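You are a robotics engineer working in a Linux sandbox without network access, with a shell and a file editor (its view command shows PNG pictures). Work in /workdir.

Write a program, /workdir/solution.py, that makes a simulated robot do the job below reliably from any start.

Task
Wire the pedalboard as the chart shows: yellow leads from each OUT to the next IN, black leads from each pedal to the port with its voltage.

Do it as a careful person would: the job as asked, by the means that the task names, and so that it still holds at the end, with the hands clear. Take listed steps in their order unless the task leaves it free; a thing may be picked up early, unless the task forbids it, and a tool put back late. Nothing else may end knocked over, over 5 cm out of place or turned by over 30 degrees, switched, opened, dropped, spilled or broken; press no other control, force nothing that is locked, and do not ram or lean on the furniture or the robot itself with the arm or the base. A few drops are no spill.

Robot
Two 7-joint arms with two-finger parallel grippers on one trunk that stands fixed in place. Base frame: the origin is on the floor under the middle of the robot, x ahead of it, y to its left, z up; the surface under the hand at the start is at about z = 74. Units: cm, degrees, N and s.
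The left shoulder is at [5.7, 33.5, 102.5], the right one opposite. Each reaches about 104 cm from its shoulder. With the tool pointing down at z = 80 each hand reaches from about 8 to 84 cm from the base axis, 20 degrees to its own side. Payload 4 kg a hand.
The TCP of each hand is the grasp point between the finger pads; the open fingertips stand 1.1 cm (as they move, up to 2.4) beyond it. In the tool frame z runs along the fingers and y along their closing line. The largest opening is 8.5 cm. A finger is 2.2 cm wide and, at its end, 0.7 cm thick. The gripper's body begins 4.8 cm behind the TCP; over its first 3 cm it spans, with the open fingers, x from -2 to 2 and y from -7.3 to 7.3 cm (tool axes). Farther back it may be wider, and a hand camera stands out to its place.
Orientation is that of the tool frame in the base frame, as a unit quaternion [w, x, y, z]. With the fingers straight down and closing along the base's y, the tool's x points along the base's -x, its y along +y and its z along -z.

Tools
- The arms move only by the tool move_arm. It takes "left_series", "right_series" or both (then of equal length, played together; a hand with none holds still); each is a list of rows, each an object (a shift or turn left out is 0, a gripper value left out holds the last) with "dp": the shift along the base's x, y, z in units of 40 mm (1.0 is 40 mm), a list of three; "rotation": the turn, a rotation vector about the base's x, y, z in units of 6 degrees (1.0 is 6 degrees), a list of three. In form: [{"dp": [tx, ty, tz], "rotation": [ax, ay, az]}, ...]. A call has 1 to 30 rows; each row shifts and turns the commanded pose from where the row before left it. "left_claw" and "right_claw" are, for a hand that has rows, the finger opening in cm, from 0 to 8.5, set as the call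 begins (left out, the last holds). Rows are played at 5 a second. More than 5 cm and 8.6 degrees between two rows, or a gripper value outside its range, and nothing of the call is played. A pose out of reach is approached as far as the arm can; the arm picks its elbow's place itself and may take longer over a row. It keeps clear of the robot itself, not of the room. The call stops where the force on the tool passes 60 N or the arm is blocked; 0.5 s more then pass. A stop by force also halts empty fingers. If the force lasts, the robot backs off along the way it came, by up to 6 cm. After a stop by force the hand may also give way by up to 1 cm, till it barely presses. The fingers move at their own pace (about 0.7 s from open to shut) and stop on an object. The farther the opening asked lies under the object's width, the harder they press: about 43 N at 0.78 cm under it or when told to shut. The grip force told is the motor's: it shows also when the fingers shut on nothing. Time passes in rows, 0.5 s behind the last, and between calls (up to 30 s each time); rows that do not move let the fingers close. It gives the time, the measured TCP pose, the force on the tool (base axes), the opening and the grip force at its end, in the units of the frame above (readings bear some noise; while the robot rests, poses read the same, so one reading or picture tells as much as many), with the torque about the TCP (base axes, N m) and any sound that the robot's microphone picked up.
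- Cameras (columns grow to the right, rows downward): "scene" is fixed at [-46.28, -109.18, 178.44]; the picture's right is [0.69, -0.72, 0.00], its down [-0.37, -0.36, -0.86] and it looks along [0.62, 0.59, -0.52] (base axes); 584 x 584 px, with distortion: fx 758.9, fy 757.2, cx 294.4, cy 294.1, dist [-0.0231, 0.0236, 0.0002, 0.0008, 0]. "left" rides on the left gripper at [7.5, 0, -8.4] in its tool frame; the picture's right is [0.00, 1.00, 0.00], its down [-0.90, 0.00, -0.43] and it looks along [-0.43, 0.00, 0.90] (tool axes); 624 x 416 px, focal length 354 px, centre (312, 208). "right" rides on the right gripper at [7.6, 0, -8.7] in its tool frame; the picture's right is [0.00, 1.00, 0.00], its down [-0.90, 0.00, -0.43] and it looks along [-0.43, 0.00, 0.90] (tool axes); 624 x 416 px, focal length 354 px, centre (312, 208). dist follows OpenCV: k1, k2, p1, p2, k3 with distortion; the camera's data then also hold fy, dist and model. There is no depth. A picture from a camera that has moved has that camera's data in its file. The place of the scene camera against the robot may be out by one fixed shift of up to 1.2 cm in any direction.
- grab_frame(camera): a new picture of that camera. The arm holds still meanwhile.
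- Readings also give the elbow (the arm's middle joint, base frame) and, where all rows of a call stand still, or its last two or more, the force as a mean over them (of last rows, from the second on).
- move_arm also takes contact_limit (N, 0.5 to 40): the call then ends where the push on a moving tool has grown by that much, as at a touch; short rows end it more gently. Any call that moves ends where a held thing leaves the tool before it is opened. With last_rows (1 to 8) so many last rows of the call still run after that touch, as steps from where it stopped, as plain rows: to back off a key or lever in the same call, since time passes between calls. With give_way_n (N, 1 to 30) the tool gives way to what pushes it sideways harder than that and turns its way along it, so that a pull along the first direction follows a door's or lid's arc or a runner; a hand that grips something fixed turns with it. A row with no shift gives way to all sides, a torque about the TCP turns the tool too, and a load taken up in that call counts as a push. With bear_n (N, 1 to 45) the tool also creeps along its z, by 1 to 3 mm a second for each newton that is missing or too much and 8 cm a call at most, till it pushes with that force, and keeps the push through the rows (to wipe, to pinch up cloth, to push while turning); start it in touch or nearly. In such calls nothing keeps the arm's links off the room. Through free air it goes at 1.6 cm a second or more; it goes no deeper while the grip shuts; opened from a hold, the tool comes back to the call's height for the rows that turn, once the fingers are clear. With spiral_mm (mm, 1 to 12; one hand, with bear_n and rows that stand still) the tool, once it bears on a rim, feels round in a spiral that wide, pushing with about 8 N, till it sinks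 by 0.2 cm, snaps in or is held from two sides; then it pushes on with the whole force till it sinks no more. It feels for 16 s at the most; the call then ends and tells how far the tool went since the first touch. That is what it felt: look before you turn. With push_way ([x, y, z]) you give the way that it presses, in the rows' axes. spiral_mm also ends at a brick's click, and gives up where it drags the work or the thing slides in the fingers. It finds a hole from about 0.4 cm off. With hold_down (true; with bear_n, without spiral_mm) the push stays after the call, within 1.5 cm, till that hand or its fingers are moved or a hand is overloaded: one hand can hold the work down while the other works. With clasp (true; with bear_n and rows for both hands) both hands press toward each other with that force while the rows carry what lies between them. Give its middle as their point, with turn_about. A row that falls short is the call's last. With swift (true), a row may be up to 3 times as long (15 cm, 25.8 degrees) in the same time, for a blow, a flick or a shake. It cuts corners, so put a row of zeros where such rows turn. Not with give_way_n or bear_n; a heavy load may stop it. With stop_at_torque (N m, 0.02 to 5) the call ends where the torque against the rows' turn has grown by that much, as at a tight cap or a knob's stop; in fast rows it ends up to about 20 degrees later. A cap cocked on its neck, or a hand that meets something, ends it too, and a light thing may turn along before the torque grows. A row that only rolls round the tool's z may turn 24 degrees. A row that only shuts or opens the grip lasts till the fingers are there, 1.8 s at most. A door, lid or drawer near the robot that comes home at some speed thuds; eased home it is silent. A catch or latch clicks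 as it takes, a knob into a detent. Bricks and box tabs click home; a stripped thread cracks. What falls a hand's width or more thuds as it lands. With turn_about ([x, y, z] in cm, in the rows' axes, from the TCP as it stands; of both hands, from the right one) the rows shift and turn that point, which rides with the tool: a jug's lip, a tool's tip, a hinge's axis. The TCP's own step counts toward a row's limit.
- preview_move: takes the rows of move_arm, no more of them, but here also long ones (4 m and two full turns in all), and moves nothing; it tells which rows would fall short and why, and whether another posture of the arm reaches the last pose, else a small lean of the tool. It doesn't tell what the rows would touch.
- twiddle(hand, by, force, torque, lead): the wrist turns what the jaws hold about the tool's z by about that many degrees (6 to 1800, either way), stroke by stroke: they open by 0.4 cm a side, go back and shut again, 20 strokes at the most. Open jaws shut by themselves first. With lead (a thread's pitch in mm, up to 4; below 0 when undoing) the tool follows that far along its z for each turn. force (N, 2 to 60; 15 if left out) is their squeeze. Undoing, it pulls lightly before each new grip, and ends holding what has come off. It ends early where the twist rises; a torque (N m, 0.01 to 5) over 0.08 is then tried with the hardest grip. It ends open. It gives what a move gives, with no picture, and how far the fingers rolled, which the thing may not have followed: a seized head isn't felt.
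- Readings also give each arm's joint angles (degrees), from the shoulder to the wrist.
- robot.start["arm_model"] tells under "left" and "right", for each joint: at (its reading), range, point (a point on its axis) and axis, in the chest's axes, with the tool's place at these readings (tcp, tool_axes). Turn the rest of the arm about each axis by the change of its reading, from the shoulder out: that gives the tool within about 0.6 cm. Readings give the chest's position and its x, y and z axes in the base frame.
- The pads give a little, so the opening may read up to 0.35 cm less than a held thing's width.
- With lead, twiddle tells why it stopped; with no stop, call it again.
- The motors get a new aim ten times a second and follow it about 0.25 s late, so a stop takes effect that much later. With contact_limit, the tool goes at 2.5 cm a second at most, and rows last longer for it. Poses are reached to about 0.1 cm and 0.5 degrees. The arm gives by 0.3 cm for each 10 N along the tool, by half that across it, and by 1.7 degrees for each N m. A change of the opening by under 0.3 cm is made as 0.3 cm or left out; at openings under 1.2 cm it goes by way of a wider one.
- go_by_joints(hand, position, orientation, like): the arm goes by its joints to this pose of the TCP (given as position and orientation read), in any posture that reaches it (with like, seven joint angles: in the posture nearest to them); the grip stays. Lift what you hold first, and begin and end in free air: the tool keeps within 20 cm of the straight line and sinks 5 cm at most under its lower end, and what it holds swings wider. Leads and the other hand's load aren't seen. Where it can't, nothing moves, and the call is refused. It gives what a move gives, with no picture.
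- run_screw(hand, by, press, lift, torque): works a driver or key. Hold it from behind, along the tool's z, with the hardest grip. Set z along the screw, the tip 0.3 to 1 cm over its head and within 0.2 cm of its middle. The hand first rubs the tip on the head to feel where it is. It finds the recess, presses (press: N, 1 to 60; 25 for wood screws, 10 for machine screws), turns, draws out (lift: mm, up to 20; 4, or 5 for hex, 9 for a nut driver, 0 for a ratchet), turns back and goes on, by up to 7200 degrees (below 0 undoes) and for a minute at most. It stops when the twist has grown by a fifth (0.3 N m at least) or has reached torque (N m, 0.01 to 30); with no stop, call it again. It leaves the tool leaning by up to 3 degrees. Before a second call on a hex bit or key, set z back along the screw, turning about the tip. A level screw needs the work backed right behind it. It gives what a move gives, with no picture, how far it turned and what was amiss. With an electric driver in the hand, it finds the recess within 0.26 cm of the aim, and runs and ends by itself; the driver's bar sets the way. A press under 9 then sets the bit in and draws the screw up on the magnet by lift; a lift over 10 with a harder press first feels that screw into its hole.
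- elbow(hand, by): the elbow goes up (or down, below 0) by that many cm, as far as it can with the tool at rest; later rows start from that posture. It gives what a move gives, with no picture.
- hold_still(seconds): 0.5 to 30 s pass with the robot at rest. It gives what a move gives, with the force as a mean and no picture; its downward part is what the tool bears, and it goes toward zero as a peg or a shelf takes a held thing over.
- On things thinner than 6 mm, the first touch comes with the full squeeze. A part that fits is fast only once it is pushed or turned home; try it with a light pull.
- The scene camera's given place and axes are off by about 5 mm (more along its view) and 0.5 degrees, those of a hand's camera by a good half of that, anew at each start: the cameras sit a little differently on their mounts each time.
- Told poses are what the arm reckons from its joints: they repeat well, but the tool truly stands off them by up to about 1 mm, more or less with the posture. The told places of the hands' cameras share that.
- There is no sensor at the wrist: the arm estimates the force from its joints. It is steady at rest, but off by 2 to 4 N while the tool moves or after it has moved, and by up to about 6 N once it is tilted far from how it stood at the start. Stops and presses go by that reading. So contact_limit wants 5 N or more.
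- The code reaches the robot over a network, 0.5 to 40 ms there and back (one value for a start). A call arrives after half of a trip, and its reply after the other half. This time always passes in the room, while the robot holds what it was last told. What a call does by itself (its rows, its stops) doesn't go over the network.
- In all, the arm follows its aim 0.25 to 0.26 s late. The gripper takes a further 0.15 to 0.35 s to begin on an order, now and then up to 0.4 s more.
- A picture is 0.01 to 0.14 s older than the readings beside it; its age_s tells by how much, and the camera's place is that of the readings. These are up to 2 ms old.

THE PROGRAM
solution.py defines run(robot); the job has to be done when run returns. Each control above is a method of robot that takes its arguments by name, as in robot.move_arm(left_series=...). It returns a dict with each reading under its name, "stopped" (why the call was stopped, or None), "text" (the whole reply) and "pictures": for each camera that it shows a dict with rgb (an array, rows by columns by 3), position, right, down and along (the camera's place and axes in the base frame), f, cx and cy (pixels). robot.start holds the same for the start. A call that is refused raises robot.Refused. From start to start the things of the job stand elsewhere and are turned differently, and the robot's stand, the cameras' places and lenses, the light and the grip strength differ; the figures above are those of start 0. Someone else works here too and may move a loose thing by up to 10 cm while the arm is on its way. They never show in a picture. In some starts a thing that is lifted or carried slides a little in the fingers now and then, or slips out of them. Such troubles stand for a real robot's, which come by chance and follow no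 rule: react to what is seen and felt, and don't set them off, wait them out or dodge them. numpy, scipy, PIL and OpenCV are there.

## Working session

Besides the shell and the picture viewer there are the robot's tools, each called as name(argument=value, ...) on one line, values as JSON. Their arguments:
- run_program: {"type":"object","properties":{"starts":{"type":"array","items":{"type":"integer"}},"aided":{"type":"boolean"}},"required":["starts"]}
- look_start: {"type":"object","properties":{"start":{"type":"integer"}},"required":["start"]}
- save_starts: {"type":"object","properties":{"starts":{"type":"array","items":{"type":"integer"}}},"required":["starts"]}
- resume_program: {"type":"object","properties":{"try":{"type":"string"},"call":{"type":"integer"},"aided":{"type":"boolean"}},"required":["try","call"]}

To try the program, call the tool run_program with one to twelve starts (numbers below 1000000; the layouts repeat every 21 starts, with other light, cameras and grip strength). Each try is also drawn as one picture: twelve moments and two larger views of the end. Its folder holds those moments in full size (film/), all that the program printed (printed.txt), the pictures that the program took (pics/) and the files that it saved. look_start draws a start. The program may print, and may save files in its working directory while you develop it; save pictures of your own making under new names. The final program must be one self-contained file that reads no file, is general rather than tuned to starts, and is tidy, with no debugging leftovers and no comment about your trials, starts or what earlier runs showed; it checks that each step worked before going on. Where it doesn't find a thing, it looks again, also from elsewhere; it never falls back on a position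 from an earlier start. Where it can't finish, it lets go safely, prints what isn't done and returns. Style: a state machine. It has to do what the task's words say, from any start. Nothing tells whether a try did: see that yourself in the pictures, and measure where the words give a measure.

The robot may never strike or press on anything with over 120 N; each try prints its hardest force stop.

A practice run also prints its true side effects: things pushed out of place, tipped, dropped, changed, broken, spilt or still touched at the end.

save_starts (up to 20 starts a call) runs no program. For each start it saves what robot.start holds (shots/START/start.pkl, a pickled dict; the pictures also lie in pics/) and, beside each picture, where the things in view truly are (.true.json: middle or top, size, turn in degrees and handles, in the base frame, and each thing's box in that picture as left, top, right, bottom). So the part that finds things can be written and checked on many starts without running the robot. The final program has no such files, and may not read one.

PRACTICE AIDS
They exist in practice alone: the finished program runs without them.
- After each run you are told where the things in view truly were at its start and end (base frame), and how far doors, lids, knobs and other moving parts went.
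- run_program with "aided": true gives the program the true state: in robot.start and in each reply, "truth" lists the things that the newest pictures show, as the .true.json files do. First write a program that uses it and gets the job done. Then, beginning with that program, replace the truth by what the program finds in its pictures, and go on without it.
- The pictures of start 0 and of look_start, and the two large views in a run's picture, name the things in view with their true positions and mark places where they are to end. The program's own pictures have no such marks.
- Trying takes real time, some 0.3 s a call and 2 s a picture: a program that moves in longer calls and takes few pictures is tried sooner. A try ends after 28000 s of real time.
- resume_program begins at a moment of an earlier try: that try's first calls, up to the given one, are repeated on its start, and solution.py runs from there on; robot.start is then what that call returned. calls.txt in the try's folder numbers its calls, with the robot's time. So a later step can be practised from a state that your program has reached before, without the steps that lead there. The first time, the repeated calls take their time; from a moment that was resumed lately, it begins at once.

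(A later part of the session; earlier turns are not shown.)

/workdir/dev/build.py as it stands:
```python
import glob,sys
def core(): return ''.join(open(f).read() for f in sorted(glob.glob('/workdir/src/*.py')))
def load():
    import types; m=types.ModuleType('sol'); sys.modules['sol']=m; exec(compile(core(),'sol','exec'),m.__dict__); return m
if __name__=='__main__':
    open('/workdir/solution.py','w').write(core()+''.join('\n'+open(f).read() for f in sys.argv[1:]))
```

```bash
cd /workdir; cat src/a_head.py src/c_arms.py; cat tmp/psim.py; cat dev/spy.py
```

```text
"""Wire a pedalboard: patch leads along the chart's signal chain, power leads to the matching ports.

The program is a state machine (see Job). It finds the board, calibrates the hand cameras on its
sockets and reads their labels and the chart. Then it surveys the leads and moves one plug at a time,
checking each step, until every link is made. Lengths are in cm, angles in degrees, forces in N.
Places are given in the board's frame: u into the sockets, v to the left along them, h over the table.
"""
import itertools
import math
from dataclasses import dataclass, replace
from enum import Enum, auto
from functools import cached_property

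import cv2
import numpy as np
from scipy.optimize import least_squares
from scipy.spatial import cKDTree
from scipy.spatial.transform import Rotation

HANDS = ("left", "right")
SIDE = {"left": 1.0, "right": -1.0}
INWARD, LEFTWARD, UP = np.eye(3)
ROUGH_TABLE_Z = 74.0



# ---------------------------------------------------------------- the arms

FAST, TURN_PACE = 4.5, 7.5          # cm and degrees for one row
ARM_GIVE = 0.055                    # cm for each N of push
WRIST_BACK = 30.95                  # from the TCP to the wrist's centre
WRIST_REACH = (25.5, 71.5)          # from the shoulder
CAMERA_PLACE, CAMERA_PITCH = np.array([7.5, 0.0, -8.4]), 25.5
WORK_POSTURE = [-56, 39, -92, 91, -140, -94, -36]       # elbow out, wrist free to turn both ways


def other(hand):
    return HANDS[hand == "left"]


class Snagged(Exception):
    """A hand was stopped by a force that nothing it did should cause."""

    def __init__(self, hand):
        self.hand = hand


class Chain:
    """A model of one arm's joints; like the robot, it follows a path with the least joint motion."""

    def __init__(self, model, chest):
        self.zero, self.limits = np.array(model["at"]), np.array(model["range"])
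        self.points, self.axes = np.array(model["point"]) + chest, unit(np.array(model["axis"]))
        self.tcp, self.tool_axes = np.array(model["tcp"]) + chest, np.array(model["tool_axes"]).T

    def tool(self, joints):
        """The TCP's place and axes in the base frame, and how each joint shifts and turns it."""
        turn, shift, points, axes = np.eye(3), np.zeros(3), [], []
        bends = Rotation.from_rotvec(self.axes * (joints - self.zero)[:, None], degrees=True).as_matrix()
        for point, axis, bend in zip(self.points, self.axes, bends):
            points.append(turn @ point + shift)
            axes.append(turn @ axis)
            shift, turn = shift + turn @ (point - bend @ point), turn @ bend
        place = turn @ self.tcp + shift
        return place, turn @ self.tool_axes, np.hstack([np.cross(axes, place - points), WRIST_BACK * np.array(axes)]).T

    def solve(self, joints, place, axes):
        """The posture nearest to the given one that has the tool at a pose close by."""
        for _ in range(3):
            now, now_axes, effect = self.tool(joints)
            error = np.append(place - now, WRIST_BACK * Rotation.from_matrix(axes @ now_axes.T).as_rotvec())
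            joints = joints + np.degrees(effect.T @ np.linalg.solve(effect @ effect.T + 4 * np.eye(6), error))
        return joints

    def swings(self, joints):
        """The posture, and others with the elbow swung either way while the tool stays."""
        place, axes, _ = self.tool(joints)
        yield joints
        for sign in (1.0, -1.0):
            swung, way = joints, sign * np.linalg.svd(self.tool(joints)[2])[2][-1]
            for _ in range(6):
                free = np.linalg.svd(self.tool(swung)[2])[2][-1]
                way = free * np.sign(free @ way)
                swung = self.solve(swung + 22.0 * way, place, axes)
                yield swung

    def leeway(self, joints, poses):
        """How many degrees the arm keeps from its limits, its dead points and a low elbow along poses."""
        least = np.inf
        for place, axes in poses:
            joints = self.solve(joints, place, axes)
            to_limits = np.delete(np.minimum(joints - self.limits[:, 0], self.limits[:, 1] - joints), 3)
            least = min(least, to_limits.min(), abs(joints[1]), abs(joints[5]) + 4.0, 112.0 - abs(joints[1]))
        return least


class Arms:
    """The robot's controls, in the board's frame."""

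    def __init__(self, robot):
        self.robot = robot
        self.reading = dict(robot.start)
        self.frames = {hand: Frame(ROUGH_TABLE_Z * UP, 0.0) for hand in HANDS}
        self.mounts = {hand: np.zeros(6) for hand in HANDS}
        self.chains = {hand: Chain(robot.start["arm_model"][hand], robot.start["chest position"]) for hand in HANDS}
        self.sounds, self.stop = [], ""

    def call(self, control, **arguments):
        """Use one of the robot's controls and keep its readings; False if it was refused or stopped."""
        try:
            reply = getattr(self.robot, control)(**arguments)
        except self.robot.Refused:
            return False
        self.reading.update(reply)
        self.sounds += [line for line in reply["text"].splitlines() if line.startswith("heard")]
        self.stop = reply.get("stopped") or ""
        if "passed its limit" in self.stop:
            raise Snagged("left" if "left hand" in self.stop else "right")
        return not self.stop

    def heard(self, sound):
        """Whether that sound came since it was last asked for."""
        before = len(self.sounds)
        self.sounds = [line for line in self.sounds if sound not in line]
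        return len(self.sounds) < before

    def tool(self, hand):
        """The TCP's place and axes in the base frame."""
        w, x, y, z = self.reading[hand + "_orientation"]
        return np.array(self.reading[hand + "_position"]), Rotation.from_quat([x, y, z, w]).as_matrix()

    def pose(self, hand):
        place, axes = self.tool(hand)
        return Pose.of(self.frames[hand].local(place), self.frames[hand].axes @ axes)

    def opening(self, hand):
        return self.reading[hand + "_opening"]

    def shoulder(self, hand):
        return self.frames[hand].local(self.chains[hand].points[1])

    def rest(self, hand):
        """A pose out of the other arm's way."""
        frame = self.frames[hand]
        return Pose(frame.local([42.0, SIDE[hand] * 44.0, 110.0]), -frame.yaw, 5.0)

    def picture(self, hand):
        self.call("grab_frame", camera=hand)
        return Picture(hand, self.reading["pictures"][hand], self.opening(hand), self.tool(hand),
                       self.frames[hand], self.mounts[hand])

    def slack(self, hand, places, ways):
        """How far the wrist stays inside its reach with the TCP at places and the fingers along ways."""
        distance = np.linalg.norm(places - WRIST_BACK * ways - self.shoulder(hand), axis=-1)
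        return np.minimum(distance - WRIST_REACH[0], WRIST_REACH[1] - distance)

    def within_reach(self, hand, pose):
        return self.slack(hand, pose.place, pose.axes[:, 2]) > 1.0 and abs(pose.yaw) < 170.0

    def steps(self, hand, path, pace, turn_pace):
        """The hand's pose, then poses in even steps through those of a path."""
        poses = [self.pose(hand)]
        for goal in path:
            now = poses[-1]
            count = math.ceil(max(np.linalg.norm(goal.place - now.place) / pace,
                                  np.linalg.norm(goal.angles - now.angles) / turn_pace, 1e-3))
            poses += [now.toward(goal, (step + 1) / count) for step in range(count)]
        return poses

    def rows(self, hand, path, pace, turn_pace=TURN_PACE):
        """Rows that take the hand from where it is along a path."""
        axes, poses = self.frames[hand].axes, self.steps(hand, path, pace, turn_pace)
        return [{"dp": ((b.place - a.place) @ axes / 4).tolist(),
                 "rotation": (Rotation.from_matrix(b.axes @ a.axes.T).as_rotvec(degrees=True) @ axes / 6).tolist()}
                for a, b in zip(poses, poses[1:])]

    @staticmethod
    def series(rows):
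        """Each hand's rows as the arguments of as many calls as they need."""
        count = max(map(len, rows.values()))
        return [{hand + "_series": (own + [{}] * count)[first:min(first + 30, count)] for hand, own in rows.items()}
                for first in range(0, count, 30)]

    def play(self, rows, **options):
        """Play each hand's rows together; False if a call was stopped."""
        return all(self.call("move_arm", **series, **options) for series in self.series(rows))

    def move(self, paths, pace=FAST, **options):
        """Move the hands along their paths; True if each got to its end."""
        return (self.play({hand: self.rows(hand, path, pace) for hand, path in paths.items()}, **options)
                and all(np.linalg.norm(self.pose(hand).place - path[-1].place) < 1.0 for hand, path in paths.items()))

    def nudge(self, hand, shift, steps=1, **options):
        """Shift the hand's aim, whatever holds the hand off it."""
        return self.play({hand: [{"dp": (shift @ self.frames[hand].axes / 4 / steps).tolist()}] * steps}, **options)

    def press(self, hand, force, path=(), **options):
        """Push toward the sockets with a force, while the hand goes slowly along a path."""
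        return self.play({hand: self.rows(hand, path, 1.0, 2.6) or [{}] * 3},
                         bear_n=force, push_way=self.frames[hand].axes[0].tolist(), **options)

    def ease_off(self, hand):
        """Take most of a push toward the sockets off the hand."""
        load = -self.frames[hand].axes[0] @ self.reading[hand + "_force"]
        if load > 6.0:
            self.nudge(hand, (3.0 - load) * ARM_GIVE * INWARD)

    def grip(self, hand, opening):
        self.play({hand: [{}]}, **{hand + "_claw": float(opening)})

    def take_work_posture(self, hand):
        """Go by the joints to a high pose from which the wrist can turn both ways."""
        return any(self.call("go_by_joints", hand=hand, position=[x, SIDE[hand] * y, z], orientation=[0, 0, 1, 0],
                             like=WORK_POSTURE) for x, y, z in ((44.0, 36.0, 106.0), (42.0, 30.0, 110.0), (38.0, 42.0, 112.0)))

    def take_posture_for(self, hand, path):
        """Swing the elbow of a raised arm, if need be, so that it can follow a path; False if no posture can."""
        frame, chain, joints = self.frames[hand], self.chains[hand], np.array(self.reading[hand + "_joint angles"])
        poses = [(frame.base(pose.place), frame.axes.T @ pose.axes) for pose in self.steps(hand, path, 7.0, 20.0)]
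        present = chain.leeway(joints, poses)
        if present > 12.0:
            return True
        leeway, best = max(((chain.leeway(swung, poses), swung) for swung in chain.swings(joints)), key=lambda pair: pair[0])
        if leeway < max(present + 4.0, 3.0):
            return present > 3.0
        return self.call("go_by_joints", hand=hand, position=self.reading[hand + "_position"],
                         orientation=self.reading[hand + "_orientation"], like=best.tolist())

    def prepare(self, paths):
        """Get the raised arms ready for their paths; False if they can't follow them."""
        if not all(self.take_posture_for(hand, path) for hand, path in paths.items()):
            return False
        rows = {hand: self.rows(hand, path, pace=40.0, turn_pace=45.0) for hand, path in paths.items()}
        return self.call("preview_move", **self.series(rows)[0]) and "fall short" not in self.reading["text"]


def viewpoint(target, yaw, tilt, distance, below=0.0):
    """The pose that has a target at a distance from the camera, so many degrees nearer than the picture's middle."""
    pose = Pose(np.zeros(3), yaw, tilt)
    ray = heading(yaw, tilt + CAMERA_PITCH - below - 90.0)
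    return pose.shifted(target - distance * ray - pose.axes @ CAMERA_PLACE)
"""Offline kinematic test of the planner: psim.py [-v] layouts..."""
import sys; sys.path.insert(0,'/workdir/tmp')
from dat import *
import json,types,time
from dataclasses import replace
from scipy.optimize import brentq
def sockets():
    d=dict(board().sockets)
    for p,v in zip(S.PEDALS,('9V','12V','18V')): d[p,'power']=S.Socket(p,v,d[p,'power'].v)
    return d
def resample(P):
    s=np.r_[0,np.cumsum(np.linalg.norm(np.diff(P,axis=0),axis=1))]; t=np.linspace(0,s[-1],int(round(s[-1]))+1)
    return np.stack([np.interp(t,s,P[:,i]) for i in range(3)],1)
def curve(kind,a,b):
    t=np.linspace(0,1,60)[:,None]
    def B(k): return (1-t)**3*a.rear+3*(1-t)**2*t*(a.rear-k*a.axis)+3*(1-t)*t*t*(b.rear-k*b.axis)+t**3*b.rear
    L=lambda k:np.linalg.norm(np.diff(B(k),axis=0),axis=1).sum()-kind.cable_length
    k=8.0 if not(a.socket or b.socket) else (brentq(L,0.5,60) if L(0.5)<0 else 3.0)
    P=resample(B(k)); n=len(P); rise=np.zeros(n)
    for p,away in ((a,np.arange(n)),(b,np.arange(n)[::-1])): rise=np.maximum(rise,bool(p.socket)*np.cos(np.minimum(away,16)*np.pi/32)**2)
    P[:,2]=kind.cable_radius+rise*(4.1-kind.cable_radius); return P
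def lead(kind,a,b): return S.Lead(kind,[a,b],curve(kind,a,b))
def lying(kind,p,yaw): return S.Plug(kind,S.lifted(np.array(p,float),kind.radius),float(yaw))
OFF={0:-2.5,1:-7.5,2:-2.5,3:-7.5,4:-7.5,5:-12.5,7:-7.5,8:-12.5,9:2.5,10:-2.5,11:2.5,12:-7.5,13:-7.5,14:-2.5,15:-17.5,16:-7.5,17:-7.5,18:-7.5,19:-17.5,20:-7.5}
def setup(n):
    st=pickle.load(open(f'/workdir/shots/{n}/start.pkl','rb')); T=json.load(open(glob.glob(f'/workdir/shots/{n}/pics/*scene*.true.json')[0]))
    T=T if isinstance(T,list) else T.get('things',T)
    F=S.Frame(np.array([70.8,OFF[n],74.0]),0.0) if n!=6 else S.Frame(S.Frame(np.array([63.5,36.6,74.0]),44.9).base([0,11.43,0]),44.9)
    job=S.Job(types.SimpleNamespace(start=st)); job.arms.frames={h:F for h in S.HANDS}
    job.sockets=sockets(); B=job.board=S.Board(job.sockets); B.front,B.left,B.right=-21,57.3,-62.4; job.links=S.list_links(job.sockets,['red','blue','green','brown'])
    P=[t for t in T if 'plug' in t['name']]; leads=[]
    C=np.array([t for t in T if 'lead' in t['name']][-1]['corners']); e=C[0],C[np.argmax(S.gap(C,C[0]))]; d=S.unit(e[0]-e[1])
    P+=[dict(name='power plug',centre=e[i]+s*2.5*d,yaw=S.bearing(d)-90) for i,s in ((0,1),(1,-1))]
    for a,b in zip(P[::2],P[1::2]):
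        kind=S.PATCH if 'patch' in a['name'] else S.POWER; ca,cb=F.local(a['centre']),F.local(b['centre']); pl=[]
        for t,c,o in ((a,ca,cb),(b,cb,ca)):
            yaw=t['yaw']+90-F.yaw
            if S.heading(yaw)@(c-o)<0: yaw-=180
            pl.append(lying(kind,c-S.heading(yaw)*(kind.tip-1)/2,S.wrap(yaw)))
        leads.append(lead(kind,*pl))
    return job,leads
def apply(job,leads,m):
    p=m.hold.piece; L=min((l for l in leads if l.kind is p.kind),key=lambda l:S.gap(l.beads[:,:3],p.middle).min()); k=L.kind; length=k.cable_length+5.1
    places=[pl for pl,_ in m.stations]; held=min(L.plugs,key=lambda q:S.gap(q.middle,p.middle)+99*(bool(q.socket) and not p.socket)); job.plugged.pop(p.socket,None); far=L.far_plug(held); behind=S.gap(held.middle,p.middle)
    if m.socket:
        new=S.Plug.seated(k,m.socket); job.plugged[m.socket]=0.0
        if not far.socket:
            tail=S.trail(L,far.middle,p.middle,*places[:3]); head=np.array([-11.0,m.socket.v,0]); d=S.unit(S.lifted(tail-head,0)); far=lying(k,head+d*(length-9.5),S.bearing(d))
    elif behind>9 and not far.socket or (isinstance(p,S.Plug) and abs(S.wrap(m.stations[-1][1]-p.yaw))<1e-6):
        d=S.lifted(places[-1]-p.middle,0); new=lying(k,held.middle+d,held.yaw); far=far if far.socket else lying(k,far.middle+d*[0.6,1,0],far.yaw)
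    else:
        yaw=m.stations[-1][1]
        if S.heading(p.yaw)@held.axis<0: yaw+=180
        new=lying(k,places[-1]+behind*S.heading(yaw),S.wrap(yaw))
        if not far.socket:
            tail=S.trail(L,far.middle,p.middle,*places); d=S.unit(S.lifted(tail-places[-1],0)); far=lying(k,places[-1]+d*(length-behind),S.bearing(d))
    leads[leads.index(L)]=lead(k,new,far)
def mv(m): p=m.hold.piece; return '%s %s%s(%.0f,%.0f)%s%s%s>%s' % (m.hold.hand[0], p.kind.name[0].upper(), '' if isinstance(p,S.Plug) else 'c',p.middle[0],p.middle[1],'t%.0f'%m.hold.tilt if m.hold.tilt else '', 'T'*bool(m.hold.turn), 'R'*bool(m.hold.roll), m.socket and '%s%s'%(m.socket.box[:3],m.socket.label) or '(%.0f,%.0f)'%tuple(m.stations[-1][0][:2]))
def render(job,leads):
    im=np.full((130,500,3),225,np.uint8); C=lambda p:(int((58-p[1])*4.1),int((9-p[0])*4.1))
    for lo,hi in job.board.boxes: cv2.rectangle(im,C(lo),C(hi),(150,150,150),-1)
    cv2.line(im,C((-21,58)),C((-21,-63)),(0,0,0))
    for l in leads:
        col=(0,170,230) if l.kind is S.PATCH else (0,0,0)
        for a,b in zip(l.course,l.course[1:]): cv2.line(im,C(a),C(b),col,1)
        for p in l.plugs: cv2.line(im,C(p.at(-1.5)),C(p.at(1.5)),col,4); cv2.line(im,C(p.rear),C(p.tip),col,1)
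    return im
def play(n,limit=32):
    job,leads=setup(n); out=[]; ims=[render(job,leads)]
    while job.open_links and len(out)<limit:
        job.planner=S.Planner(job.arms,job.board,leads,job.made,job.setbacks); job.tried.append(job.open_links[0])
        m=next(job.proposals(),None)
        if m is None: out.append('STUCK'); break
        out.append(mv(m)); job.made.append(m); apply(job,leads,m); job.moved=getattr(job,'moved',None); ims.append(render(job,leads)); cv2.putText(ims[-1],out[-1],(4,14),0,.45,(200,0,0))
    return out,ims,job
if __name__=='__main__':
    v='-v' in sys.argv; ns=[int(a) for a in sys.argv[1:] if a[0]!='-'] or range(21)
    for n in ns:
        out,ims,job=play(n); print(n,len(out),'open',len(job.open_links),'cable',sum('c(' in o for o in out),' | '.join(out) if v else '',flush=True)
    while len(ims)%3: ims.append(ims[0]*0)
    cv2.imwrite('/workdir/tmp/v.png',np.vstack([np.hstack(ims[i:i+3]) for i in range(0,len(ims),3)]))

import pickle as _pickle, time as _time, traceback as _tb
_LOG = open('log.txt', 'a', buffering=1)
def log(*a): print(*a, file=_LOG)
np.set_printoptions(suppress=True, linewidth=250, precision=2)
class Spy:
    """Development wrapper: logs calls and saves pictures."""
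    def __init__(s, robot):
        s.r = robot; s.start = robot.start; s.Refused = robot.Refused; s.n = 0; s.c = 0; s.last = dict(robot.start); s.arms = None; s.tag = ''
    def __getattr__(s, name):
        def call(**kw):
            try: rep = getattr(s.r, name)(**kw)
            except s.Refused as e: log('   REFUSED', name, str(e)[:200]); s.c += 1; raise
            s.c += 1
            if name == 'preview_move':
                if 'fall short' in rep['text']: log('   #%d preview:' % s.c, rep['text'][:230].replace('\n', ' '))
                return rep
            s.last.update(rep)
            if name == 'grab_frame':
                cam = kw['camera']; d = dict(rep['pictures'][cam]); d.update(cam=cam, tag=s.tag, call=s.c, truth=rep.get('truth'), reading={k: v for k, v in s.last.items() if k.startswith(('left_', 'right_'))})
                if s.arms and cam != 'scene':
                    f = s.arms.frames[cam]; d.update(frame=(f.origin.copy(), f.yaw), mount=s.arms.mounts[cam].copy())
                _pickle.dump(d, open('p%03d.pkl' % s.n, 'wb')); log('   #%d pic %d %s %s' % (s.c, s.n, cam, s.tag), [l for l in rep['text'].split('\n') if l.startswith('heard')] or ''); s.n += 1
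                return rep
            out = '   #%d t=%.1f %s' % (s.c, rep['time'], name[:4])
            for h in HANDS:
                if h + '_series' in kw or kw.get('hand') == h:
                    w, x, y, z = rep[h + '_orientation']; f = s.arms.frames[h]
                    p = Pose.of(f.local(rep[h + '_position']), f.axes @ Rotation.from_quat([x, y, z, w]).as_matrix())
                    out += ' %s%s %s op%.2f F%s q%s' % (h[0], p.place.round(2), p.angles.round().astype(int), rep[h + '_opening'], np.round(np.array(rep[h + '_force']) @ f.axes.T).astype(int), np.round(rep[h + '_joint angles']).astype(int))
            extra = [l for l in rep['text'].split('\n') if 'joints allow' not in l and not l.startswith(('left_', 'right_', 'chest', 'time', 'stopped', 'stops so far'))]
            log('   ' + ' '.join(out.split()).replace('[ ', '['), {k: v for k, v in kw.items() if k in ('contact_limit', 'bear_n', 'by')} or '', ('STOP ' + rep['stopped'])[:150] if rep['stopped'] else '', extra or '')
            return rep
        return call
def _pc(p): return '%s(%s y%.0f p%.0f m%.2f)' % (type(p).__name__ if not getattr(p, 'socket', None) else str(p.socket), ' '.join('%.2f' % x for x in p.middle), p.yaw, p.pitch, p.match)
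def _mv(m): return '%s %s %s tilt%.0f turn%.0f roll%.0f -> %s %s' % (m.hold.hand, m.hold.piece.kind.name, _pc(m.hold.piece), m.hold.tilt, m.hold.turn, m.hold.roll, m.socket or 'lay', ' '.join('(%.0f %.0f y%.0f)' % (p[0], p[1], y) for p, y in m.stations))
def _dump(job):
    P = lambda p: dict(kind=p.kind.name, middle=p.middle, yaw=p.yaw, pitch=p.pitch, match=p.match, socket=p.socket and (p.socket.box, p.socket.label))
    return dict(sockets={k: (s.label, s.v) for k, s in job.sockets.items()} if job.sockets else None, edges=job.board and (job.board.front, job.board.left, job.board.right), plugged={(s.box, s.label): float(x) for s, x in job.plugged.items()},
                leads=job.planner and [dict(plugs=[P(p) for p in l.plugs], course=l.course) for l in job.planner.leads], frames={h: (f.origin, f.yaw) for h, f in job.arms.frames.items()}, mounts=job.arms.mounts,
                arm_model=job.arms.robot.start['arm_model'], chest=job.arms.robot.start['chest position'], n=job.arms.robot.n, call=job.arms.robot.c, tried=[l and job.links.index(l) for l in job.tried])
class DevJob(Job):
    surveys = 0
    def step(self, state):
        spy = self.arms.robot; spy.tag = state.name; nb = len(self.setbacks); t = _time.process_time()
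        if (_time.time() - T0 > DEV_LIMIT or len(self.made) > 45) and state is State.PLAN: log('TIME LIMIT'); print('DEV TIME LIMIT'); return State.FINISH
        nxt = super().step(state)
        log('%s -> %s cpu %.1f %s' % (state.name, nxt.name, _time.process_time() - t, 'SETBACK' if len(self.setbacks) > nb else ''))
        if state is State.READ_SOCKETS and self.sockets: log('sockets', [(s.label, round(float(s.v), 2)) for s in self.sockets.values()], self.arms.frames, self.arms.mounts)
        if state is State.SURVEY and self.planner:
            log('S%d edges %s ok=%s' % (self.surveys, np.round([self.board.front, self.board.left, self.board.right], 1), self.is_as_expected(self.planner.leads)))
            for l in self.planner.leads:
                if len(l.sockets) < 2: log('     ', l.kind.name, *map(_pc, l.plugs))
            _pickle.dump(_dump(self), open('s%03d.pkl' % self.surveys, 'wb')); self.surveys += 1
        if state is State.PLAN and nxt is State.LOOK: log('MOVE %d' % len(self.tried), _mv(self.move))
        if state is State.INSPECT: log('   plugged', {str(s): round(float(x), 2) for s, x in self.plugged.items() if x}, len(self.plugged))
        if state is State.AIM: log('   slide %.2f' % self.move.hold.slide)
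        if state in (State.ENTER, State.FEEL, State.SEAT): log('   depth %.2f' % self.tip()[0])
        if state is State.WITHDRAW: log('   withdraw', _mv(self.move))
        if state is State.LOOK: log('   seen', _pc(self.move.hold.piece))
        return nxt
DEV_PICS, DEV_LIMIT, T0 = True, 3600, _time.time()
def run(robot):
    spy = Spy(robot); job = DevJob(spy); spy.arms = job.arms
    try: job.run()
    except Exception: log(_tb.format_exc()); print(_tb.format_exc()[-600:])
    print('moves', len(job.tried), 'setbacks', len(job.setbacks), 'plugged', len(job.plugged), 'open', len(job.open_links), 'sim %.0f' % spy.last['time'], 'wall %.0f' % (_time.time() - T0))
```

```bash
cd /workdir; cat src/e_leads.py; cat tmp/t_look2.py
```

```text
# ---------------------------------------------------------------- the leads

BODY, RELIEF = 3.1, 1.0             # lengths of a plug's body and of the sleeve behind it


@dataclass(frozen=True)
class Kind:
    """A kind of lead."""
    name: str
    tip: float                      # length of the metal tip
    radius: float
    sleeve_radius: float
    cable_radius: float
    cable_length: float


PATCH = Kind("yellow", 3.0, 0.7, 0.48, 0.27, 28.5)
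POWER = Kind("black", 0.9, 0.55, 0.38, 0.175, 32.8)
KINDS = (PATCH, POWER)


@dataclass(frozen=True, eq=False)
class Piece:
    """A short straight piece of a lead's cable; match tells how well it was seen."""
    kind: Kind
    middle: np.ndarray
    yaw: float
    pitch: float = 0.0
    match: float = 1.0
    socket: Socket = None           # the one that it is in

    EXTENT = (-1.6, 1.6)            # how far along it pictures are compared

    @property
    def radius(self):
        return self.kind.cable_radius

    @property
    def cylinders(self):
        """Radius, back and front of each coloured part."""
        return [(self.radius, -9.0, 9.0)]

    @cached_property
    def axis(self):
        return heading(self.yaw, self.pitch)

    def at(self, ahead):
        return self.middle + np.multiply.outer(ahead, self.axis)

    def surroundings(self, step):
        """Distances along and across it at which pictures are compared."""
        width = self.radius + 0.6
        return [values.ravel() for values in np.meshgrid(np.arange(*self.EXTENT, step),
                                                         np.linspace(-width, width, round(2 * width / step) + 1))]

    def render(self, eye, rays, blur):
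        """How much of each ray from an eye it covers."""
        offset, slope = eye - self.middle, rays @ self.axis
        sine = np.sqrt(np.maximum(1 - slope ** 2, 1e-4))
        aside = np.abs(rays @ np.cross(self.axis, offset)) / sine
        along = (offset @ self.axis - (rays @ offset) * slope) / sine ** 2
        depth = -np.inf
        for radius, back, front in self.cylinders:
            bulge = np.sqrt(np.maximum(radius ** 2 - aside ** 2, 1e-4)) * np.abs(slope)
            depth = np.maximum(depth, np.minimum(radius - aside, np.minimum(front - along, along - back) * sine + bulge))
        return 0.5 + 0.5 * np.tanh(depth / blur)


@dataclass(frozen=True, eq=False)
class Plug(Piece):
    """A plug, by the middle of its body."""

    EXTENT = (-3.3, 2.7)

    @classmethod
    def seated(cls, kind, socket, short=0.0, yaw=0.0):
        """A plug in a socket, so far short of home; one that is barely in droops."""
        pitch = np.interp(short, [1.2, 1.6, 1.9], [0.0, 1.5, 5.0])
        return cls(kind, socket.mouth - (BODY / 2 + short) * heading(yaw, pitch), yaw, pitch, socket=socket)

    @property
    def radius(self):
        return self.kind.radius

    @property
    def cylinders(self):
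        return [(self.radius, -BODY / 2, BODY / 2), (self.kind.sleeve_radius - 0.04, -BODY / 2 - RELIEF / 2, 0.0),
                (self.kind.sleeve_radius - 0.11, -BODY / 2 - RELIEF, 0.0), (self.kind.cable_radius, -9.0, 0.0)]

    @property
    def tip(self):
        return self.at(BODY / 2 + self.kind.tip)

    @property
    def rear(self):
        return self.at(-BODY / 2 - RELIEF)


@dataclass(eq=False)
class Lead:
    """A cable's course, in steps of 1 cm from its first plug to its second; an unseen plug has no match."""
    kind: Kind
    plugs: list
    course: np.ndarray

    @property
    def sockets(self):
        return {plug.socket for plug in self.plugs} - {None}

    @cached_property
    def beads(self):
        """Balls that make up the lead: rows of u, v, h and radius."""
        kind, cable = self.kind, np.vstack([self.course, (self.course[1:] + self.course[:-1]) / 2])
        parts = [(cable, kind.cable_radius)]
        for plug in self.plugs:
            parts += [(plug.at(np.linspace(-1.3, 1.3, 6)), kind.radius), (plug.at(np.array([-2.0])), kind.sleeve_radius),
                      (np.linspace(plug.at(1.8), plug.tip, 5), 0.3)]
        return np.vstack([np.insert(points, 3, radius, axis=1) for points, radius in parts])

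    def far_plug(self, plug):
        return self.plugs[plug is self.plugs[0]]

    def outer_plug(self, side):
        """The plug that lies farther left (side above 0) or right."""
        return max(self.plugs, key=lambda plug: side * plug.middle[1])

    def pieces(self, plug):
        """What a hand might take to move a plug: pairs of a piece and how far it is behind that plug."""
        course = self.course if plug is self.plugs[0] else self.course[::-1]
        pieces = [(Piece(self.kind, course[step], bearing(course[step - 1] - course[step + 1])), step + BODY / 2 + RELIEF)
                  for step in range(2, len(course) - 2, 2)]
        far = self.far_plug(plug)
        return pieces + [(end, gap(end.middle, plug.middle)) for end in (plug, far) if end.match and not end.socket]


# ---------------------------------------------------------------- seeing the leads

BLIND_COST, OVERHANG_COST = 0.8, 0.35       # for a cm of cable that a picture can't show, or that is off the table


def likeness(model, seen, weight, across):
    """How well what is seen (last axis) correlates with a model; something along one flank is partly forgiven."""
    best = 0.0
    for flank, price in ((0.0, 0.0), (1.0, 0.07), (-1.0, 0.07)):
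        share = weight * ((across * flank <= 0) | (model > 0.5))
        share = share / (share.sum(-1, keepdims=True) + 1e-6)
        a, b = (values - (share * values).sum(-1, keepdims=True) for values in (model, seen))
        spread = np.sqrt((share * a * a).sum(-1) * ((share * b * b).sum(-1) + 0.002) + 1e-9)
        best = np.maximum(best, (share * a * b).sum(-1) / spread - price)
    return best * ((weight * model).sum(-1) > 0.65 * model.sum())


class TopView:
    """A picture laid flat on the table, with maps of how much each spot looks like each kind of lead."""
    HEIGHT = 0.4

    def __init__(self, picture, board, middle, half_size, cell=0.1):
        self.picture, self.cell = picture, cell
        self.corner = np.array([middle[0] - half_size[0], middle[1] - half_size[1], self.HEIGHT])
        self.points = grid(self.corner, cell * INWARD, cell * LEFTWARD, *(int(2 * half / cell) for half in half_size))
        rgb = picture.sample(picture.rgb, self.points) + 1.0
        hidden = np.zeros(rgb.shape[:2], np.uint8)
        for low, high in board.boxes:
            corners = self.flatten(np.array(list(itertools.product(*zip(low, high)))))
            cv2.fillConvexPoly(hidden, cv2.convexHull(self.cells(corners).round().astype(np.int32)), 1)
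        valid = picture.shows(self.points) & (board.margin(self.points) > 0.3) & (hidden == 0)
        bare = np.where(valid[..., None], rgb, np.median(rgb[valid], axis=0) if valid.any() else 1.0)
        bare = cv2.resize(bare, None, fx=cell / 0.4, fy=cell / 0.4, interpolation=cv2.INTER_AREA)
        bare = cv2.medianBlur(np.clip(bare, 1, 255).astype(np.uint8), 15).astype(np.float32)
        red, _, blue = np.moveaxis(rgb / cv2.resize(cv2.blur(bare, (5, 5)), rgb.shape[1::-1]), -1, 0)
        self.valid = valid.astype(np.float32)
        self.blind_cost = np.where(board.margin(self.points) > 0.3, BLIND_COST, OVERHANG_COST)
        self.maps = {PATCH: np.clip((red - blue) / np.maximum(red, 0.55) / 0.7, 0, 1) * self.valid,
                     POWER: np.clip((0.9 - np.maximum(red, blue)) / 0.6, 0, 1) * self.valid}

    def flatten(self, points, height=HEIGHT):
        """Where the camera's rays through points reach a height."""
        eye = self.picture.eye
        return eye + (points - eye) * (eye[2] - np.asarray(height))[..., None] / np.maximum(eye[2] - points[..., 2:], 1.0)

    def cells(self, points):
        return ((points[..., :2] - self.corner[:2]) / self.cell)[..., ::-1]

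    def read(self, image, points, outside=0.0):
        """A map's values at flat points, given in rows and columns."""
        return cv2.remap(image, self.cells(points).astype(np.float32), None, cv2.INTER_LINEAR,
                         borderMode=cv2.BORDER_CONSTANT, borderValue=outside)

    def search(self, guess, alongs, asides, turns):
        """The best match of a piece among its shifts and turns, taken to lie on the table."""
        along, across = guess.surroundings(0.2)
        model = replace(guess, middle=np.zeros(3), yaw=0.0, pitch=0.0).render(
            100 * UP, unit(np.stack([along, across, np.full_like(along, -100)], -1)), 0.15)
        ahead, aside, yaws = (values.ravel() for values in np.meshgrid(alongs, asides, guess.yaw + np.asarray(turns)))
        forward, sideways = heading(yaws), heading(yaws + 90.0)
        middles = self.flatten(guess.middle) + ahead[:, None] * forward + aside[:, None] * sideways
        points = middles[:, None] + along[:, None] * forward[:, None] + across[:, None] * sideways[:, None]
        match = likeness(model, self.read(self.maps[guess.kind], points), self.read(self.valid, points), across)
        best = np.argmax(match - 0.01 * (ahead ** 2 + aside ** 2))
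        return replace(guess, middle=self.flatten(middles[best], guess.radius), yaw=yaws[best], pitch=0.0, match=match[best])

    def plugs(self, kind):
        """What looks like loose plugs of a kind, best first."""
        thick = cv2.GaussianBlur(self.maps[kind], (0, 0), 0.4 / self.cell)
        peaks = (thick > 0.5) & (thick == cv2.dilate(thick, np.ones((int(1.2 / self.cell) | 1,) * 2, np.uint8)))
        found, kept = [], []
        for spot in self.points[peaks][np.argsort(-thick[peaks])[:40]]:
            if not any(gap(spot, self.flatten(plug.middle)) < 1.6 and plug.match > 0.92 for plug in found):
                plug = self.search(Plug(kind, spot, 0.0), np.arange(-1.2, 1.3, 0.4), (-0.3, 0.0, 0.3), range(-180, 180, 10))
                if plug.match > 0.6:
                    found.append(fit_piece(plug, [self], lying=True))
        for plug in sorted(found, key=lambda plug: -plug.match):
            if plug.match > 0.7 and not any(overlap(plug, better) for better in kept):
                kept.append(plug)
        return kept

    def trace(self, plug):
        """Smooth ways along the cable from a plug: for each cm the places, bearings, costs and parents."""
        kind = plug.kind
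        sight = np.maximum(self.maps[kind] / (0.7 if kind is PATCH else 0.55), 0.6 * self.maps[KINDS[kind is PATCH]])
        miss = np.where(self.valid, 3.0 * (1 - np.minimum(sight, 1)) ** 2, self.blind_cost).astype(np.float32)
        turns, asides = np.arange(-30.0, 31.0, 6.0), np.linspace(-0.6, 0.6, 7)
        places = self.flatten(plug.rear) + asides[:, None] * heading(plug.yaw + 90.0)
        steps = [(places, np.full(7, plug.yaw + 180.0), (asides / 0.4) ** 2, None)]
        for _ in range(int(kind.cable_length) + 8):
            places, bearings, costs, _ = steps[-1]
            bearings = bearings[:, None] + turns
            ahead = heading(bearings)
            costs = costs[:, None] + (turns / 22.0) ** 2 + sum(
                self.read(miss, places[:, None] + share * ahead, BLIND_COST) for share in (0.5, 1.0)) / 2
            places, bearings, costs = (places[:, None] + ahead).reshape(-1, 3), bearings.ravel(), costs.ravel()
            order = np.argsort(costs)
            cells = np.floor(np.column_stack([places[order, :2] / 0.25, bearings[order] / 12.0])) @ [1e6, 1e3, 1.0]
            best = order[np.sort(np.unique(cells, return_index=True)[1])[:400]]
            steps.append((places[best], bearings[best], costs[best], best // len(turns)))
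        return steps

    def course(self, steps, step, index, plugs):
        """The traced way that ends at a step's state, raised where it runs up to seated plugs."""
        points = []
        for places, _, _, parents in steps[step::-1]:
            points.append(places[index])
            index = index if parents is None else parents[index]
        flat, radius = np.array(points[::-1]), plugs[0].kind.cable_radius
        rise = np.zeros(step + 1)
        for plug, away in zip(plugs, (np.arange(step + 1.0), np.arange(step, -1.0, -1))):
            rise = np.maximum(rise, bool(plug.socket) * np.cos(np.minimum(away, 16.0) * np.pi / 32) ** 2)
        course = self.flatten(flat, radius + rise * (SOCKET_H - radius))
        if len(plugs) == 2 and all(plug.socket for plug in plugs):      # a loop stands out from its plugs and sags
            for _ in range(3):
                course = self.flatten(flat, np.maximum(SOCKET_H - ((course[:, 0] + BODY + RELIEF) / 7.4) ** 2, radius))
        return course


def overlap(a, b):
    """Whether two plugs are the same thing seen twice."""
    return gap(a.at(np.array([-1.0, 0.0, 1.0]))[:, None], b.at(np.array([-1.0, 0.0, 1.0]))).min() < 0.8


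def fit_piece(guess, views, lying=False):
    """The piece's pose that best explains the views; a lying piece is taken to be flat on the table."""
    if lying:
        guess = replace(guess, middle=views[0].flatten(guess.middle, guess.radius), pitch=0.0)
    along, across = guess.surroundings(1.2 * views[0].cell)
    around = guess.at(along) + across[:, None] * heading(guess.yaw + 90.0)
    patches = [(view, unit(around - view.picture.eye), view.read(view.maps[guess.kind], view.flatten(around)[None])[0],
                view.read(view.valid, view.flatten(around)[None])[0]) for view in views]

    def pose(values):
        rise, pitch = (0.0, 0.0) if lying else values[4:]
        return replace(guess, middle=guess.middle + [values[1], values[2], rise], yaw=guess.yaw + 10 * values[3],
                       pitch=guess.pitch + 10 * pitch)

    def misfit(values):
        piece = pose(values)
        return np.concatenate([*(((1 + values[0]) * piece.render(view.picture.eye, rays, 1.4 * view.cell) - seen) * weight
                                 for view, rays, seen, weight in patches), 0.1 * values])

    fitted = pose(least_squares(misfit, np.zeros(4 if lying else 6), loss="cauchy", f_scale=0.3, max_nfev=12).x)
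    return replace(fitted, match=min(likeness(fitted.render(view.picture.eye, rays, 1.4 * view.cell), seen, weight, across)
                                     for view, rays, seen, weight in patches))


def plug_in(view, kind, socket):
    """How well a view shows a plug's rear end before a socket, and how far short of home that plug is."""
    points = grid(socket.mouth + 1.3 * LEFTWARD, -0.1 * INWARD, -0.1 * LEFTWARD, 80, 27)
    seen, shown = (view.read(image, view.flatten(points)) for image in (view.maps[kind], view.valid))
    points, seen = points[shown > 0.99], seen[shown > 0.99]
    rays, fits = unit(points - view.picture.eye), [(0.0, 0.0)]
    for short, yaw in itertools.product(np.arange(-0.3, kind.tip, 0.1), np.arange(-6.0, 6.1, 1.5)):
        plug = Plug.seated(kind, socket, short, yaw)
        near = np.abs(points[:, 0] - plug.at(-BODY / 2)[0]) < 1.5
        if near.sum() > 400:
            fits.append((likeness(plug.render(view.picture.eye, rays[near], 0.08), seen[near], np.ones(near.sum()),
                                  points[near, 1] - socket.v), short))
    return max(fits)


def slide_of(plug, picture):
    """How far ahead of its expected place a held plug is, by the front rim of its body; 0 if that doesn't show."""
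    ahead, around = np.arange(-1.4, 1.41, 0.04), np.linspace(-0.8, 0.8, 15)
    back = np.outer(np.cos(around), heading(plug.yaw, plug.pitch + 90.0)) + np.outer(np.sin(around), heading(plug.yaw + 90.0))
    colours = picture.sample(picture.rgb, plug.at(BODY / 2 - 0.1 + ahead)[:, None] + plug.radius * back).mean(1) + 8.0
    strength = colours[:, :2].min(1) / colours[:, 2] if plug.kind is PATCH else 1.0 / colours.max(1)
    fall = np.convolve(np.log(strength), [-1, -1, -1, 0, 1, 1, 1], "valid") / 3
    rim = np.argmax(fall * np.exp(-ahead[3:-3] ** 2 / 2))
    return ahead[3 + rim] if fall[rim] > 0.25 else 0.0


def triangulate(views, pieces):
    """A piece that was found flat in each of two views, at the height where both agree."""
    heights = np.arange(pieces[0].radius, 7.0, 0.1)
    first, second = (view.flatten(piece.middle, heights) for view, piece in zip(views, pieces))
    best = np.abs((first - second) @ heading(pieces[1].yaw + 90.0)).argmin()
    return replace(pieces[1], middle=second[best])


def join(view, steps, start, end):
    """The cheapest traced way from one plug to another: its cost, step and state."""
    seated = bool(start.socket) + bool(end.socket)
    length, spread = start.kind.cable_length + 1.5 * seated, 1.2 + seated
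    goal, best = view.flatten(end.rear), (np.inf, 0, 0)
    for step in range(int(length - 3 * spread), len(steps)):
        places, bearings, costs, _ = steps[step]
        offset = goal - places
        ahead = np.clip(offset @ end.axis, -0.5, 0.5)
        total = (costs + (gap(offset, ahead[:, None] * end.axis) / (0.5 if end.socket else 0.35)) ** 2
                 + (wrap(bearings - end.yaw) / 25.0) ** 2 + ((step + ahead - length) / spread) ** 2)
        best = min(best, (total.min(), step, total.argmin()))
    return best


def find_leads(views, kind, seated, partners):
    """The leads of a kind; seated lists its plugs that are in sockets, partners the sockets meant to share a lead."""
    sightings = [(plug.match - 0.004 * gap(plug.middle, view.picture.eye), plug)
                 for view in views for plug in view.plugs(kind)]
    plugs = list(seated)
    for _, plug in sorted(sightings, key=lambda sighting: -sighting[0]):
        if len(plugs) < 9 and not any(overlap(plug, known) for known in plugs):
            plugs.append(plug)
    traces = {(plug, view): view.trace(plug) for plug in plugs for view in views if view.picture.shows(plug.rear)}

    def worth(plug):
        return 100.0 if plug.socket else 20.0 + 80.0 * (plug.match - 0.9)

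    options = []
    for a, b in itertools.combinations(plugs, 2):
        ways = [(*join(view, steps, start, end), view, start, end)
                for (plug, view), steps in traces.items() for start, end in ((a, b), (b, a)) if plug is start]
        if ways:
            cost, step, index, view, start, end = min(ways, key=lambda way: way[0])
            cost -= worth(a) + worth(b) + 12.0 * ({a.socket, b.socket} in partners)
            options.append((cost, Lead(kind, [start, end], view.course(traces[start, view], step, index, [start, end]))))
    for (plug, view), steps in traces.items():
        step = int(kind.cable_length)
        course = view.course(steps, step, 0, [plug])
        yaw = bearing(course[-1] - course[-3])
        unseen = Plug(kind, course[-1] + (RELIEF + BODY / 2) * heading(yaw), yaw, match=0.0)
        options.append((steps[step][2][0] + 6.0 - worth(plug), Lead(kind, [plug, unseen], course)))
    options = [option for option in options if option[0] < 0]
    best_cost, best = 0.0, []
    for chosen in itertools.chain.from_iterable(itertools.combinations(options, count) for count in (1, 2, 3)):
        used = [plug for _, lead in chosen for plug in lead.plugs]
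        cost = sum(cost for cost, _ in chosen)
        if cost < best_cost and len(set(used)) == len(used):
            best_cost, best = cost, [lead for _, lead in chosen]
    return best
"""why LOOK failed: replays the LOOK pictures of each failed LOOK"""
import sys,re,types; sys.path.insert(0,'/workdir/tmp')
from dat import *
from t_look import truth
from dataclasses import replace
def jobof(run,k):
    D=pickle.load(open(f'/workdir/runs/{run}/s{k:03d}.pkl','rb'))
    st={'arm_model':D['arm_model'],'chest position':D['chest']}
    job=S.Job(types.SimpleNamespace(start=st)); a=job.arms
    a.frames={h:S.Frame(np.array(o),y) for h,(o,y) in D['frames'].items()}; a.mounts=D['mounts']
    job.sockets={k:S.Socket(k[0],l,v) for k,(l,v) in D['sockets'].items()}; B=job.board=S.Board(job.sockets); B.front,B.left,B.right=D['edges']; B.edges_known=True
    job.links=S.list_links(job.sockets,['red','blue','green','brown'])
    so=lambda k:k and next(s for s in job.sockets.values() if (s.box,s.label)==tuple(k))
    job.plugged={so(k):x for k,x in D['plugged'].items()}
    K={k.name:k for k in S.KINDS}
    leads=[S.Lead(K[l['plugs'][0]['kind']],[S.Plug(K[p['kind']],p['middle'],p['yaw'],p['pitch'],p['match'],so(p['socket'])) for p in l['plugs']],l['course']) for l in D['leads']]
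    job.tried=[None if i is None else job.links[i] for i in D['tried']]
    job.planner=S.Planner(a,B,leads,job.made,job.setbacks); job.D=D
    return job
def survey_before(run,m):
    L=open(f'/workdir/runs/{run}/log.txt').read().split('\n')
    i=next((i for i,l in enumerate(L) if l.startswith(f'MOVE {m} ')),len(L)-1); j=max(k for k in range(i) if re.match(r'S\d+ ',L[k])); return int(L[j].split()[0][1:])
if __name__=='__main__':
  for run in sys.argv[1:]:
    T=open(f'runs/{run}/log.txt').read().split('MOVE ')[1:]
    for t in T:
        if 'LOOK -> LET_GO' not in t: continue
        g=re.match(r'(\d+) (\w+) (\w+) (Plug|Piece)\((\S+) (\S+) (\S+) y(\S+) p.*?tilt(\S+) turn(\S+) roll(\S+)',t)
        if not g: continue
        P=[int(x) for x in re.findall(r'pic (\d+)',t[:t.index('LOOK -> LET_GO')])]; job=jobof(run,survey_before(run,int(g[1])))
        kind=S.PATCH if g[3]=='yellow' else S.POWER; piece=getattr(S,g[4])(kind,np.array([float(g[5]),float(g[6]),float(g[7])]),float(g[8])); p0=piece
        views=[];si=[]
        for i in P:
            views.append(S.TopView(pic(raw(run,i)),job.board,piece.middle,(9.,9.),cell=0.06)); piece=views[-1].search(piece,np.arange(-2.4,2.5,.3) if g[4]=='Plug' else [0.0],np.arange(-3,3.1,.2),range(-24,25,8)); si.append(piece)
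        s='%s/%s %s %s search %s'%(run[14-5:],g[1],g[4],p0.middle.round(1),[round(float(x.match),2) for x in si])
        if len(P)==2:
            f=S.fit_piece(S.triangulate(views,si),views); s+=' free %s y%.0f p%.0f m%.2f'%(f.middle.round(2),f.yaw,f.pitch,f.match)
            if f.middle[2]<f.radius+0.45 and f.pitch>-8: f=S.fit_piece(f,views[1:],lying=True); s+=' flat m%.2f'%f.match
            h=S.Hold(g[2],f,float(g[9]),float(g[10]),float(g[11])); s+=' gap %.2f reach %.1f'%(S.hand_gap(h.pose,h.opening,job.board.skin).min(),job.arms.slack(g[2],h.pose.place,h.pose.axes[:,2]))
            tr=truth(views[1].picture,f) if g[4]=='Plug' else None
            if tr: s+=' TRUE %s h%.2f p%d'%(tr[0].round(2)[:2],tr[3],tr[2])
        print(s,P)
```

```bash
cd /workdir; cat tmp/dat.py tmp/ed.py; python3 dev/build.py dev/spy.py; time python3 tmp/psim.py -v 0 9 14 20
```

```text
import sys; sys.path.insert(0,'/workdir/dev'); import build; S=build.load()
import pickle,glob,numpy as np,cv2
np.set_printoptions(suppress=True,linewidth=200,precision=2)
def raw(run,i): return pickle.load(open(f'/workdir/runs/{run}/p{i:03d}.pkl','rb'))
from scipy.spatial.transform import Rotation
def tool(d):
    h=d['cam']; w,x,y,z=d['reading'][h+'_orientation']; return np.array(d['reading'][h+'_position']),Rotation.from_quat([x,y,z,w]).as_matrix()
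def pic(d,cal=None):
    if d['cam']=='scene': return None
    h=d['cam']; F,m=(S.Frame(*d['frame']),d['mount']) if cal is None else (S.Frame(*cal[0][h]),cal[1][h])
    p=S.Picture(h,d,d['reading'][h+'_opening'],tool(d),F,m); p.d=d; p.F=F; p.pose=S.Pose.of(F.local(p.tool[0]),F.axes@p.tool[1]); return p
def cal(run): return pickle.load(open(f'/workdir/runs/{run}/cal2.pkl','rb'))
def pics(run,tag=None):
    D=[pickle.load(open(f,'rb')) for f in sorted(glob.glob(f'/workdir/runs/{run}/p[0-9]*.pkl'))]
    return [pic(d) for d in D if d['cam']!='scene' and (tag is None or d['tag']==tag)]
R8=['008_start%d'%s for s in (1,4,6,9,11,14,15,17)]
def calpics(run,tag):
    F,M=pickle.load(open(f'/workdir/runs/{run}/cal.pkl','rb')); P=pics(run,tag)
    for p in P: p.frame=S.Frame(*F[p.hand]); p.locate(p.frame,M[p.hand])
    return P
def board():
    V=dict(zip([(p,l) for p in S.PEDALS[:2] for l in('IN','power','OUT')]+[('grey',l) for l in('9V','18V','12V')]+[('green',l) for l in('IN','power','OUT')]+[('brown','IN')],[28.9,25.8,22.7,16.9,13.8,10.7,3.8,0,-3.8,-10.7,-13.8,-16.9,-24.2]))
    return S.Board({k:S.Socket(k[0],k[1],v) for k,v in V.items()})
def draw(view,leads,extra=()):
    im=(view.picture.sample(view.picture.rgb,view.points)*np.where(view.valid,1,.6)[...,None]).astype(np.uint8).copy()
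    C=lambda p:tuple(int(x) for x in view.cells(view.flatten(np.asarray(p,float))).round())
    for p in extra: cv2.circle(im,C(p.middle),4,(255,255,255),1)
    for i,l in enumerate(leads):
        col=[(255,0,0),(0,160,0),(0,0,255)][i%3]
        for a,b in zip(l.course,l.course[1:]): cv2.line(im,C(a),C(b),col,1)
        for p in l.plugs: cv2.line(im,C(p.rear),C(p.tip),col,1); cv2.circle(im,C(p.tip),3,col,-1)
    return np.ascontiguousarray(im[::-1,::-1])
def truth_plugs(p):
    out=[]
    for t in p.d['truth'] or []:
        if 'plug' in t['name']: out.append((S.PATCH if 'patch' in t['name'] else S.POWER,np.array(t['centre']),t['yaw']+90,t['tilt']))
    return out
def sub(f,a,b):
    f='/workdir/'+f; s=open(f).read(); assert s.count(a)==1,(f,a,s.count(a)); open(f,'w').write(s.replace(a,b))
def between(f,a,b,new):
    f='/workdir/'+f; s=open(f).read(); assert s.count(a)==1,(f,a,s.count(a)); i=s.index(a); j=s.index(b,i+1) if b else len(s); open(f,'w').write(s[:i]+new+s[j:])
0 25 open 0 cable 2 r B(-7,-40)t-34>(-14,-55) | r B(-5,-36)t-24>(-9,-53) | r B(-3,-51)>(-8,-58) | r Y(-18,7)>(-16,-55) | l Y(-8,9)t28>greIN | l Y(-2,45)>(-9,52) | l Y(-8,13)t12>bluOUT | l Yc(-5,25)t12>(-8,24) | l Y(-7,17)t12>bluIN | l Y(-10,41)t12>redOUT | r B(-5,-16)R>(-15,-1) | l B(-15,-1)t12>red9V | l B(-2,26)t12>(-16,46) | l B(-13,8)t12>gre9V | l B(-14,32)t12>red9V | r B(-10,-17)t28>blu12V | r B(-12,-15)t12>gre12V | r Y(-16,-21)t20>greOUT | r B(-8,-58)>(-16,-58) | r Bc(-6,-30)t24>(-15,-24) | r B(-15,-16)t12>gre18V | r B(-2,0)t12>(-18,25) | r B(-15,-13)t12>gre18V | r B(-16,14)t12>gre18V | r Y(-14,-41)t20>broIN
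9 19 open 0 cable 1 r B(-6,-45)>(-8,-53) | r Y(-8,4)t-12>(-16,-58) | r Y(-12,4)t6>greIN | l Y(-11,13)t12>bluOUT | l Y(-15,9)t12>bluIN | l Y(-16,41)t12>redOUT | l B(-17,0)t12>red9V | l B(-2,26)t12>(-16,46) | l B(-13,8)t12>gre9V | l B(-14,32)t12>red9V | r B(-7,-16)t12>gre18V | r B(-9,-28)t12>gre18V | r B(-11,-52)>(-12,-55) | r Y(-14,-24)t20>greOUT | r B(-12,-55)>(-16,-58) | r Bc(-7,-30)>(-15,-3) | l B(-15,5)t12>blu12V | r B(-14,-14)t6>gre12V | r Y(-14,-41)t20>broIN
14 21 open 0 cable 3 r Bc(-9,-38)>(-14,-49) | r B(-9,-50)>(-10,-53) | r Y(-13,3)>(-14,-58) | l Y(-7,5)t28>greIN | l Y(-15,46)>(-15,53) | l Y(-7,13)t12>bluOUT | l Y(-6,21)t12>bluIN | l Y(-13,41)t12>redOUT | l B(-16,-1)t12>red9V | l Bc(-13,6)>(-8,5) | l B(-8,-4)t12>gre9V | r B(-7,-16)t12>gre18V | r Y(-13,-24)R>(-16,-25) | r B(-12,-28)t12>gre18V | r B(-10,-53)>(-9,-56) | r Y(-16,-25)t20>greOUT | r B(-9,-56)>(-16,-58) | r Bc(-7,-30)>(-15,-5) | l B(-15,4)t12>blu12V | r B(-14,-14)t6>gre12V | r Y(-12,-41)t20>broIN
20 20 open 0 cable 2 r B(-10,-44)>(-14,-55) | r B(-0,-49)>(-9,-53) | r Y(-5,4)R>(-8,-58) | r Y(-13,7)t12>greIN | l Y(-10,13)t12>bluOUT | l Y(-17,8)t12>bluIN | l Y(-17,40)t12>redOUT | l B(-15,-5)>(-15,2) | l B(-15,2)t12>red9V | l Bc(-13,6)>(-8,5) | r B(-8,-4)t12>gre9V | r B(-9,-17)t12>gre18V | r B(-12,-28)t12>gre18V | r B(-9,-53)R>(-10,-56) | r Y(-7,-24)t20>greOUT | r B(-10,-56)>(-16,-58) | r Bc(-7,-30)t12>(-15,-26) | r B(-15,-17)t20>blu12V | r B(-14,-14)t6>gre12V | r Y(-9,-41)t20>broIN
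real	0m10.565s
user	0m10.508s
sys	0m0.224s
```

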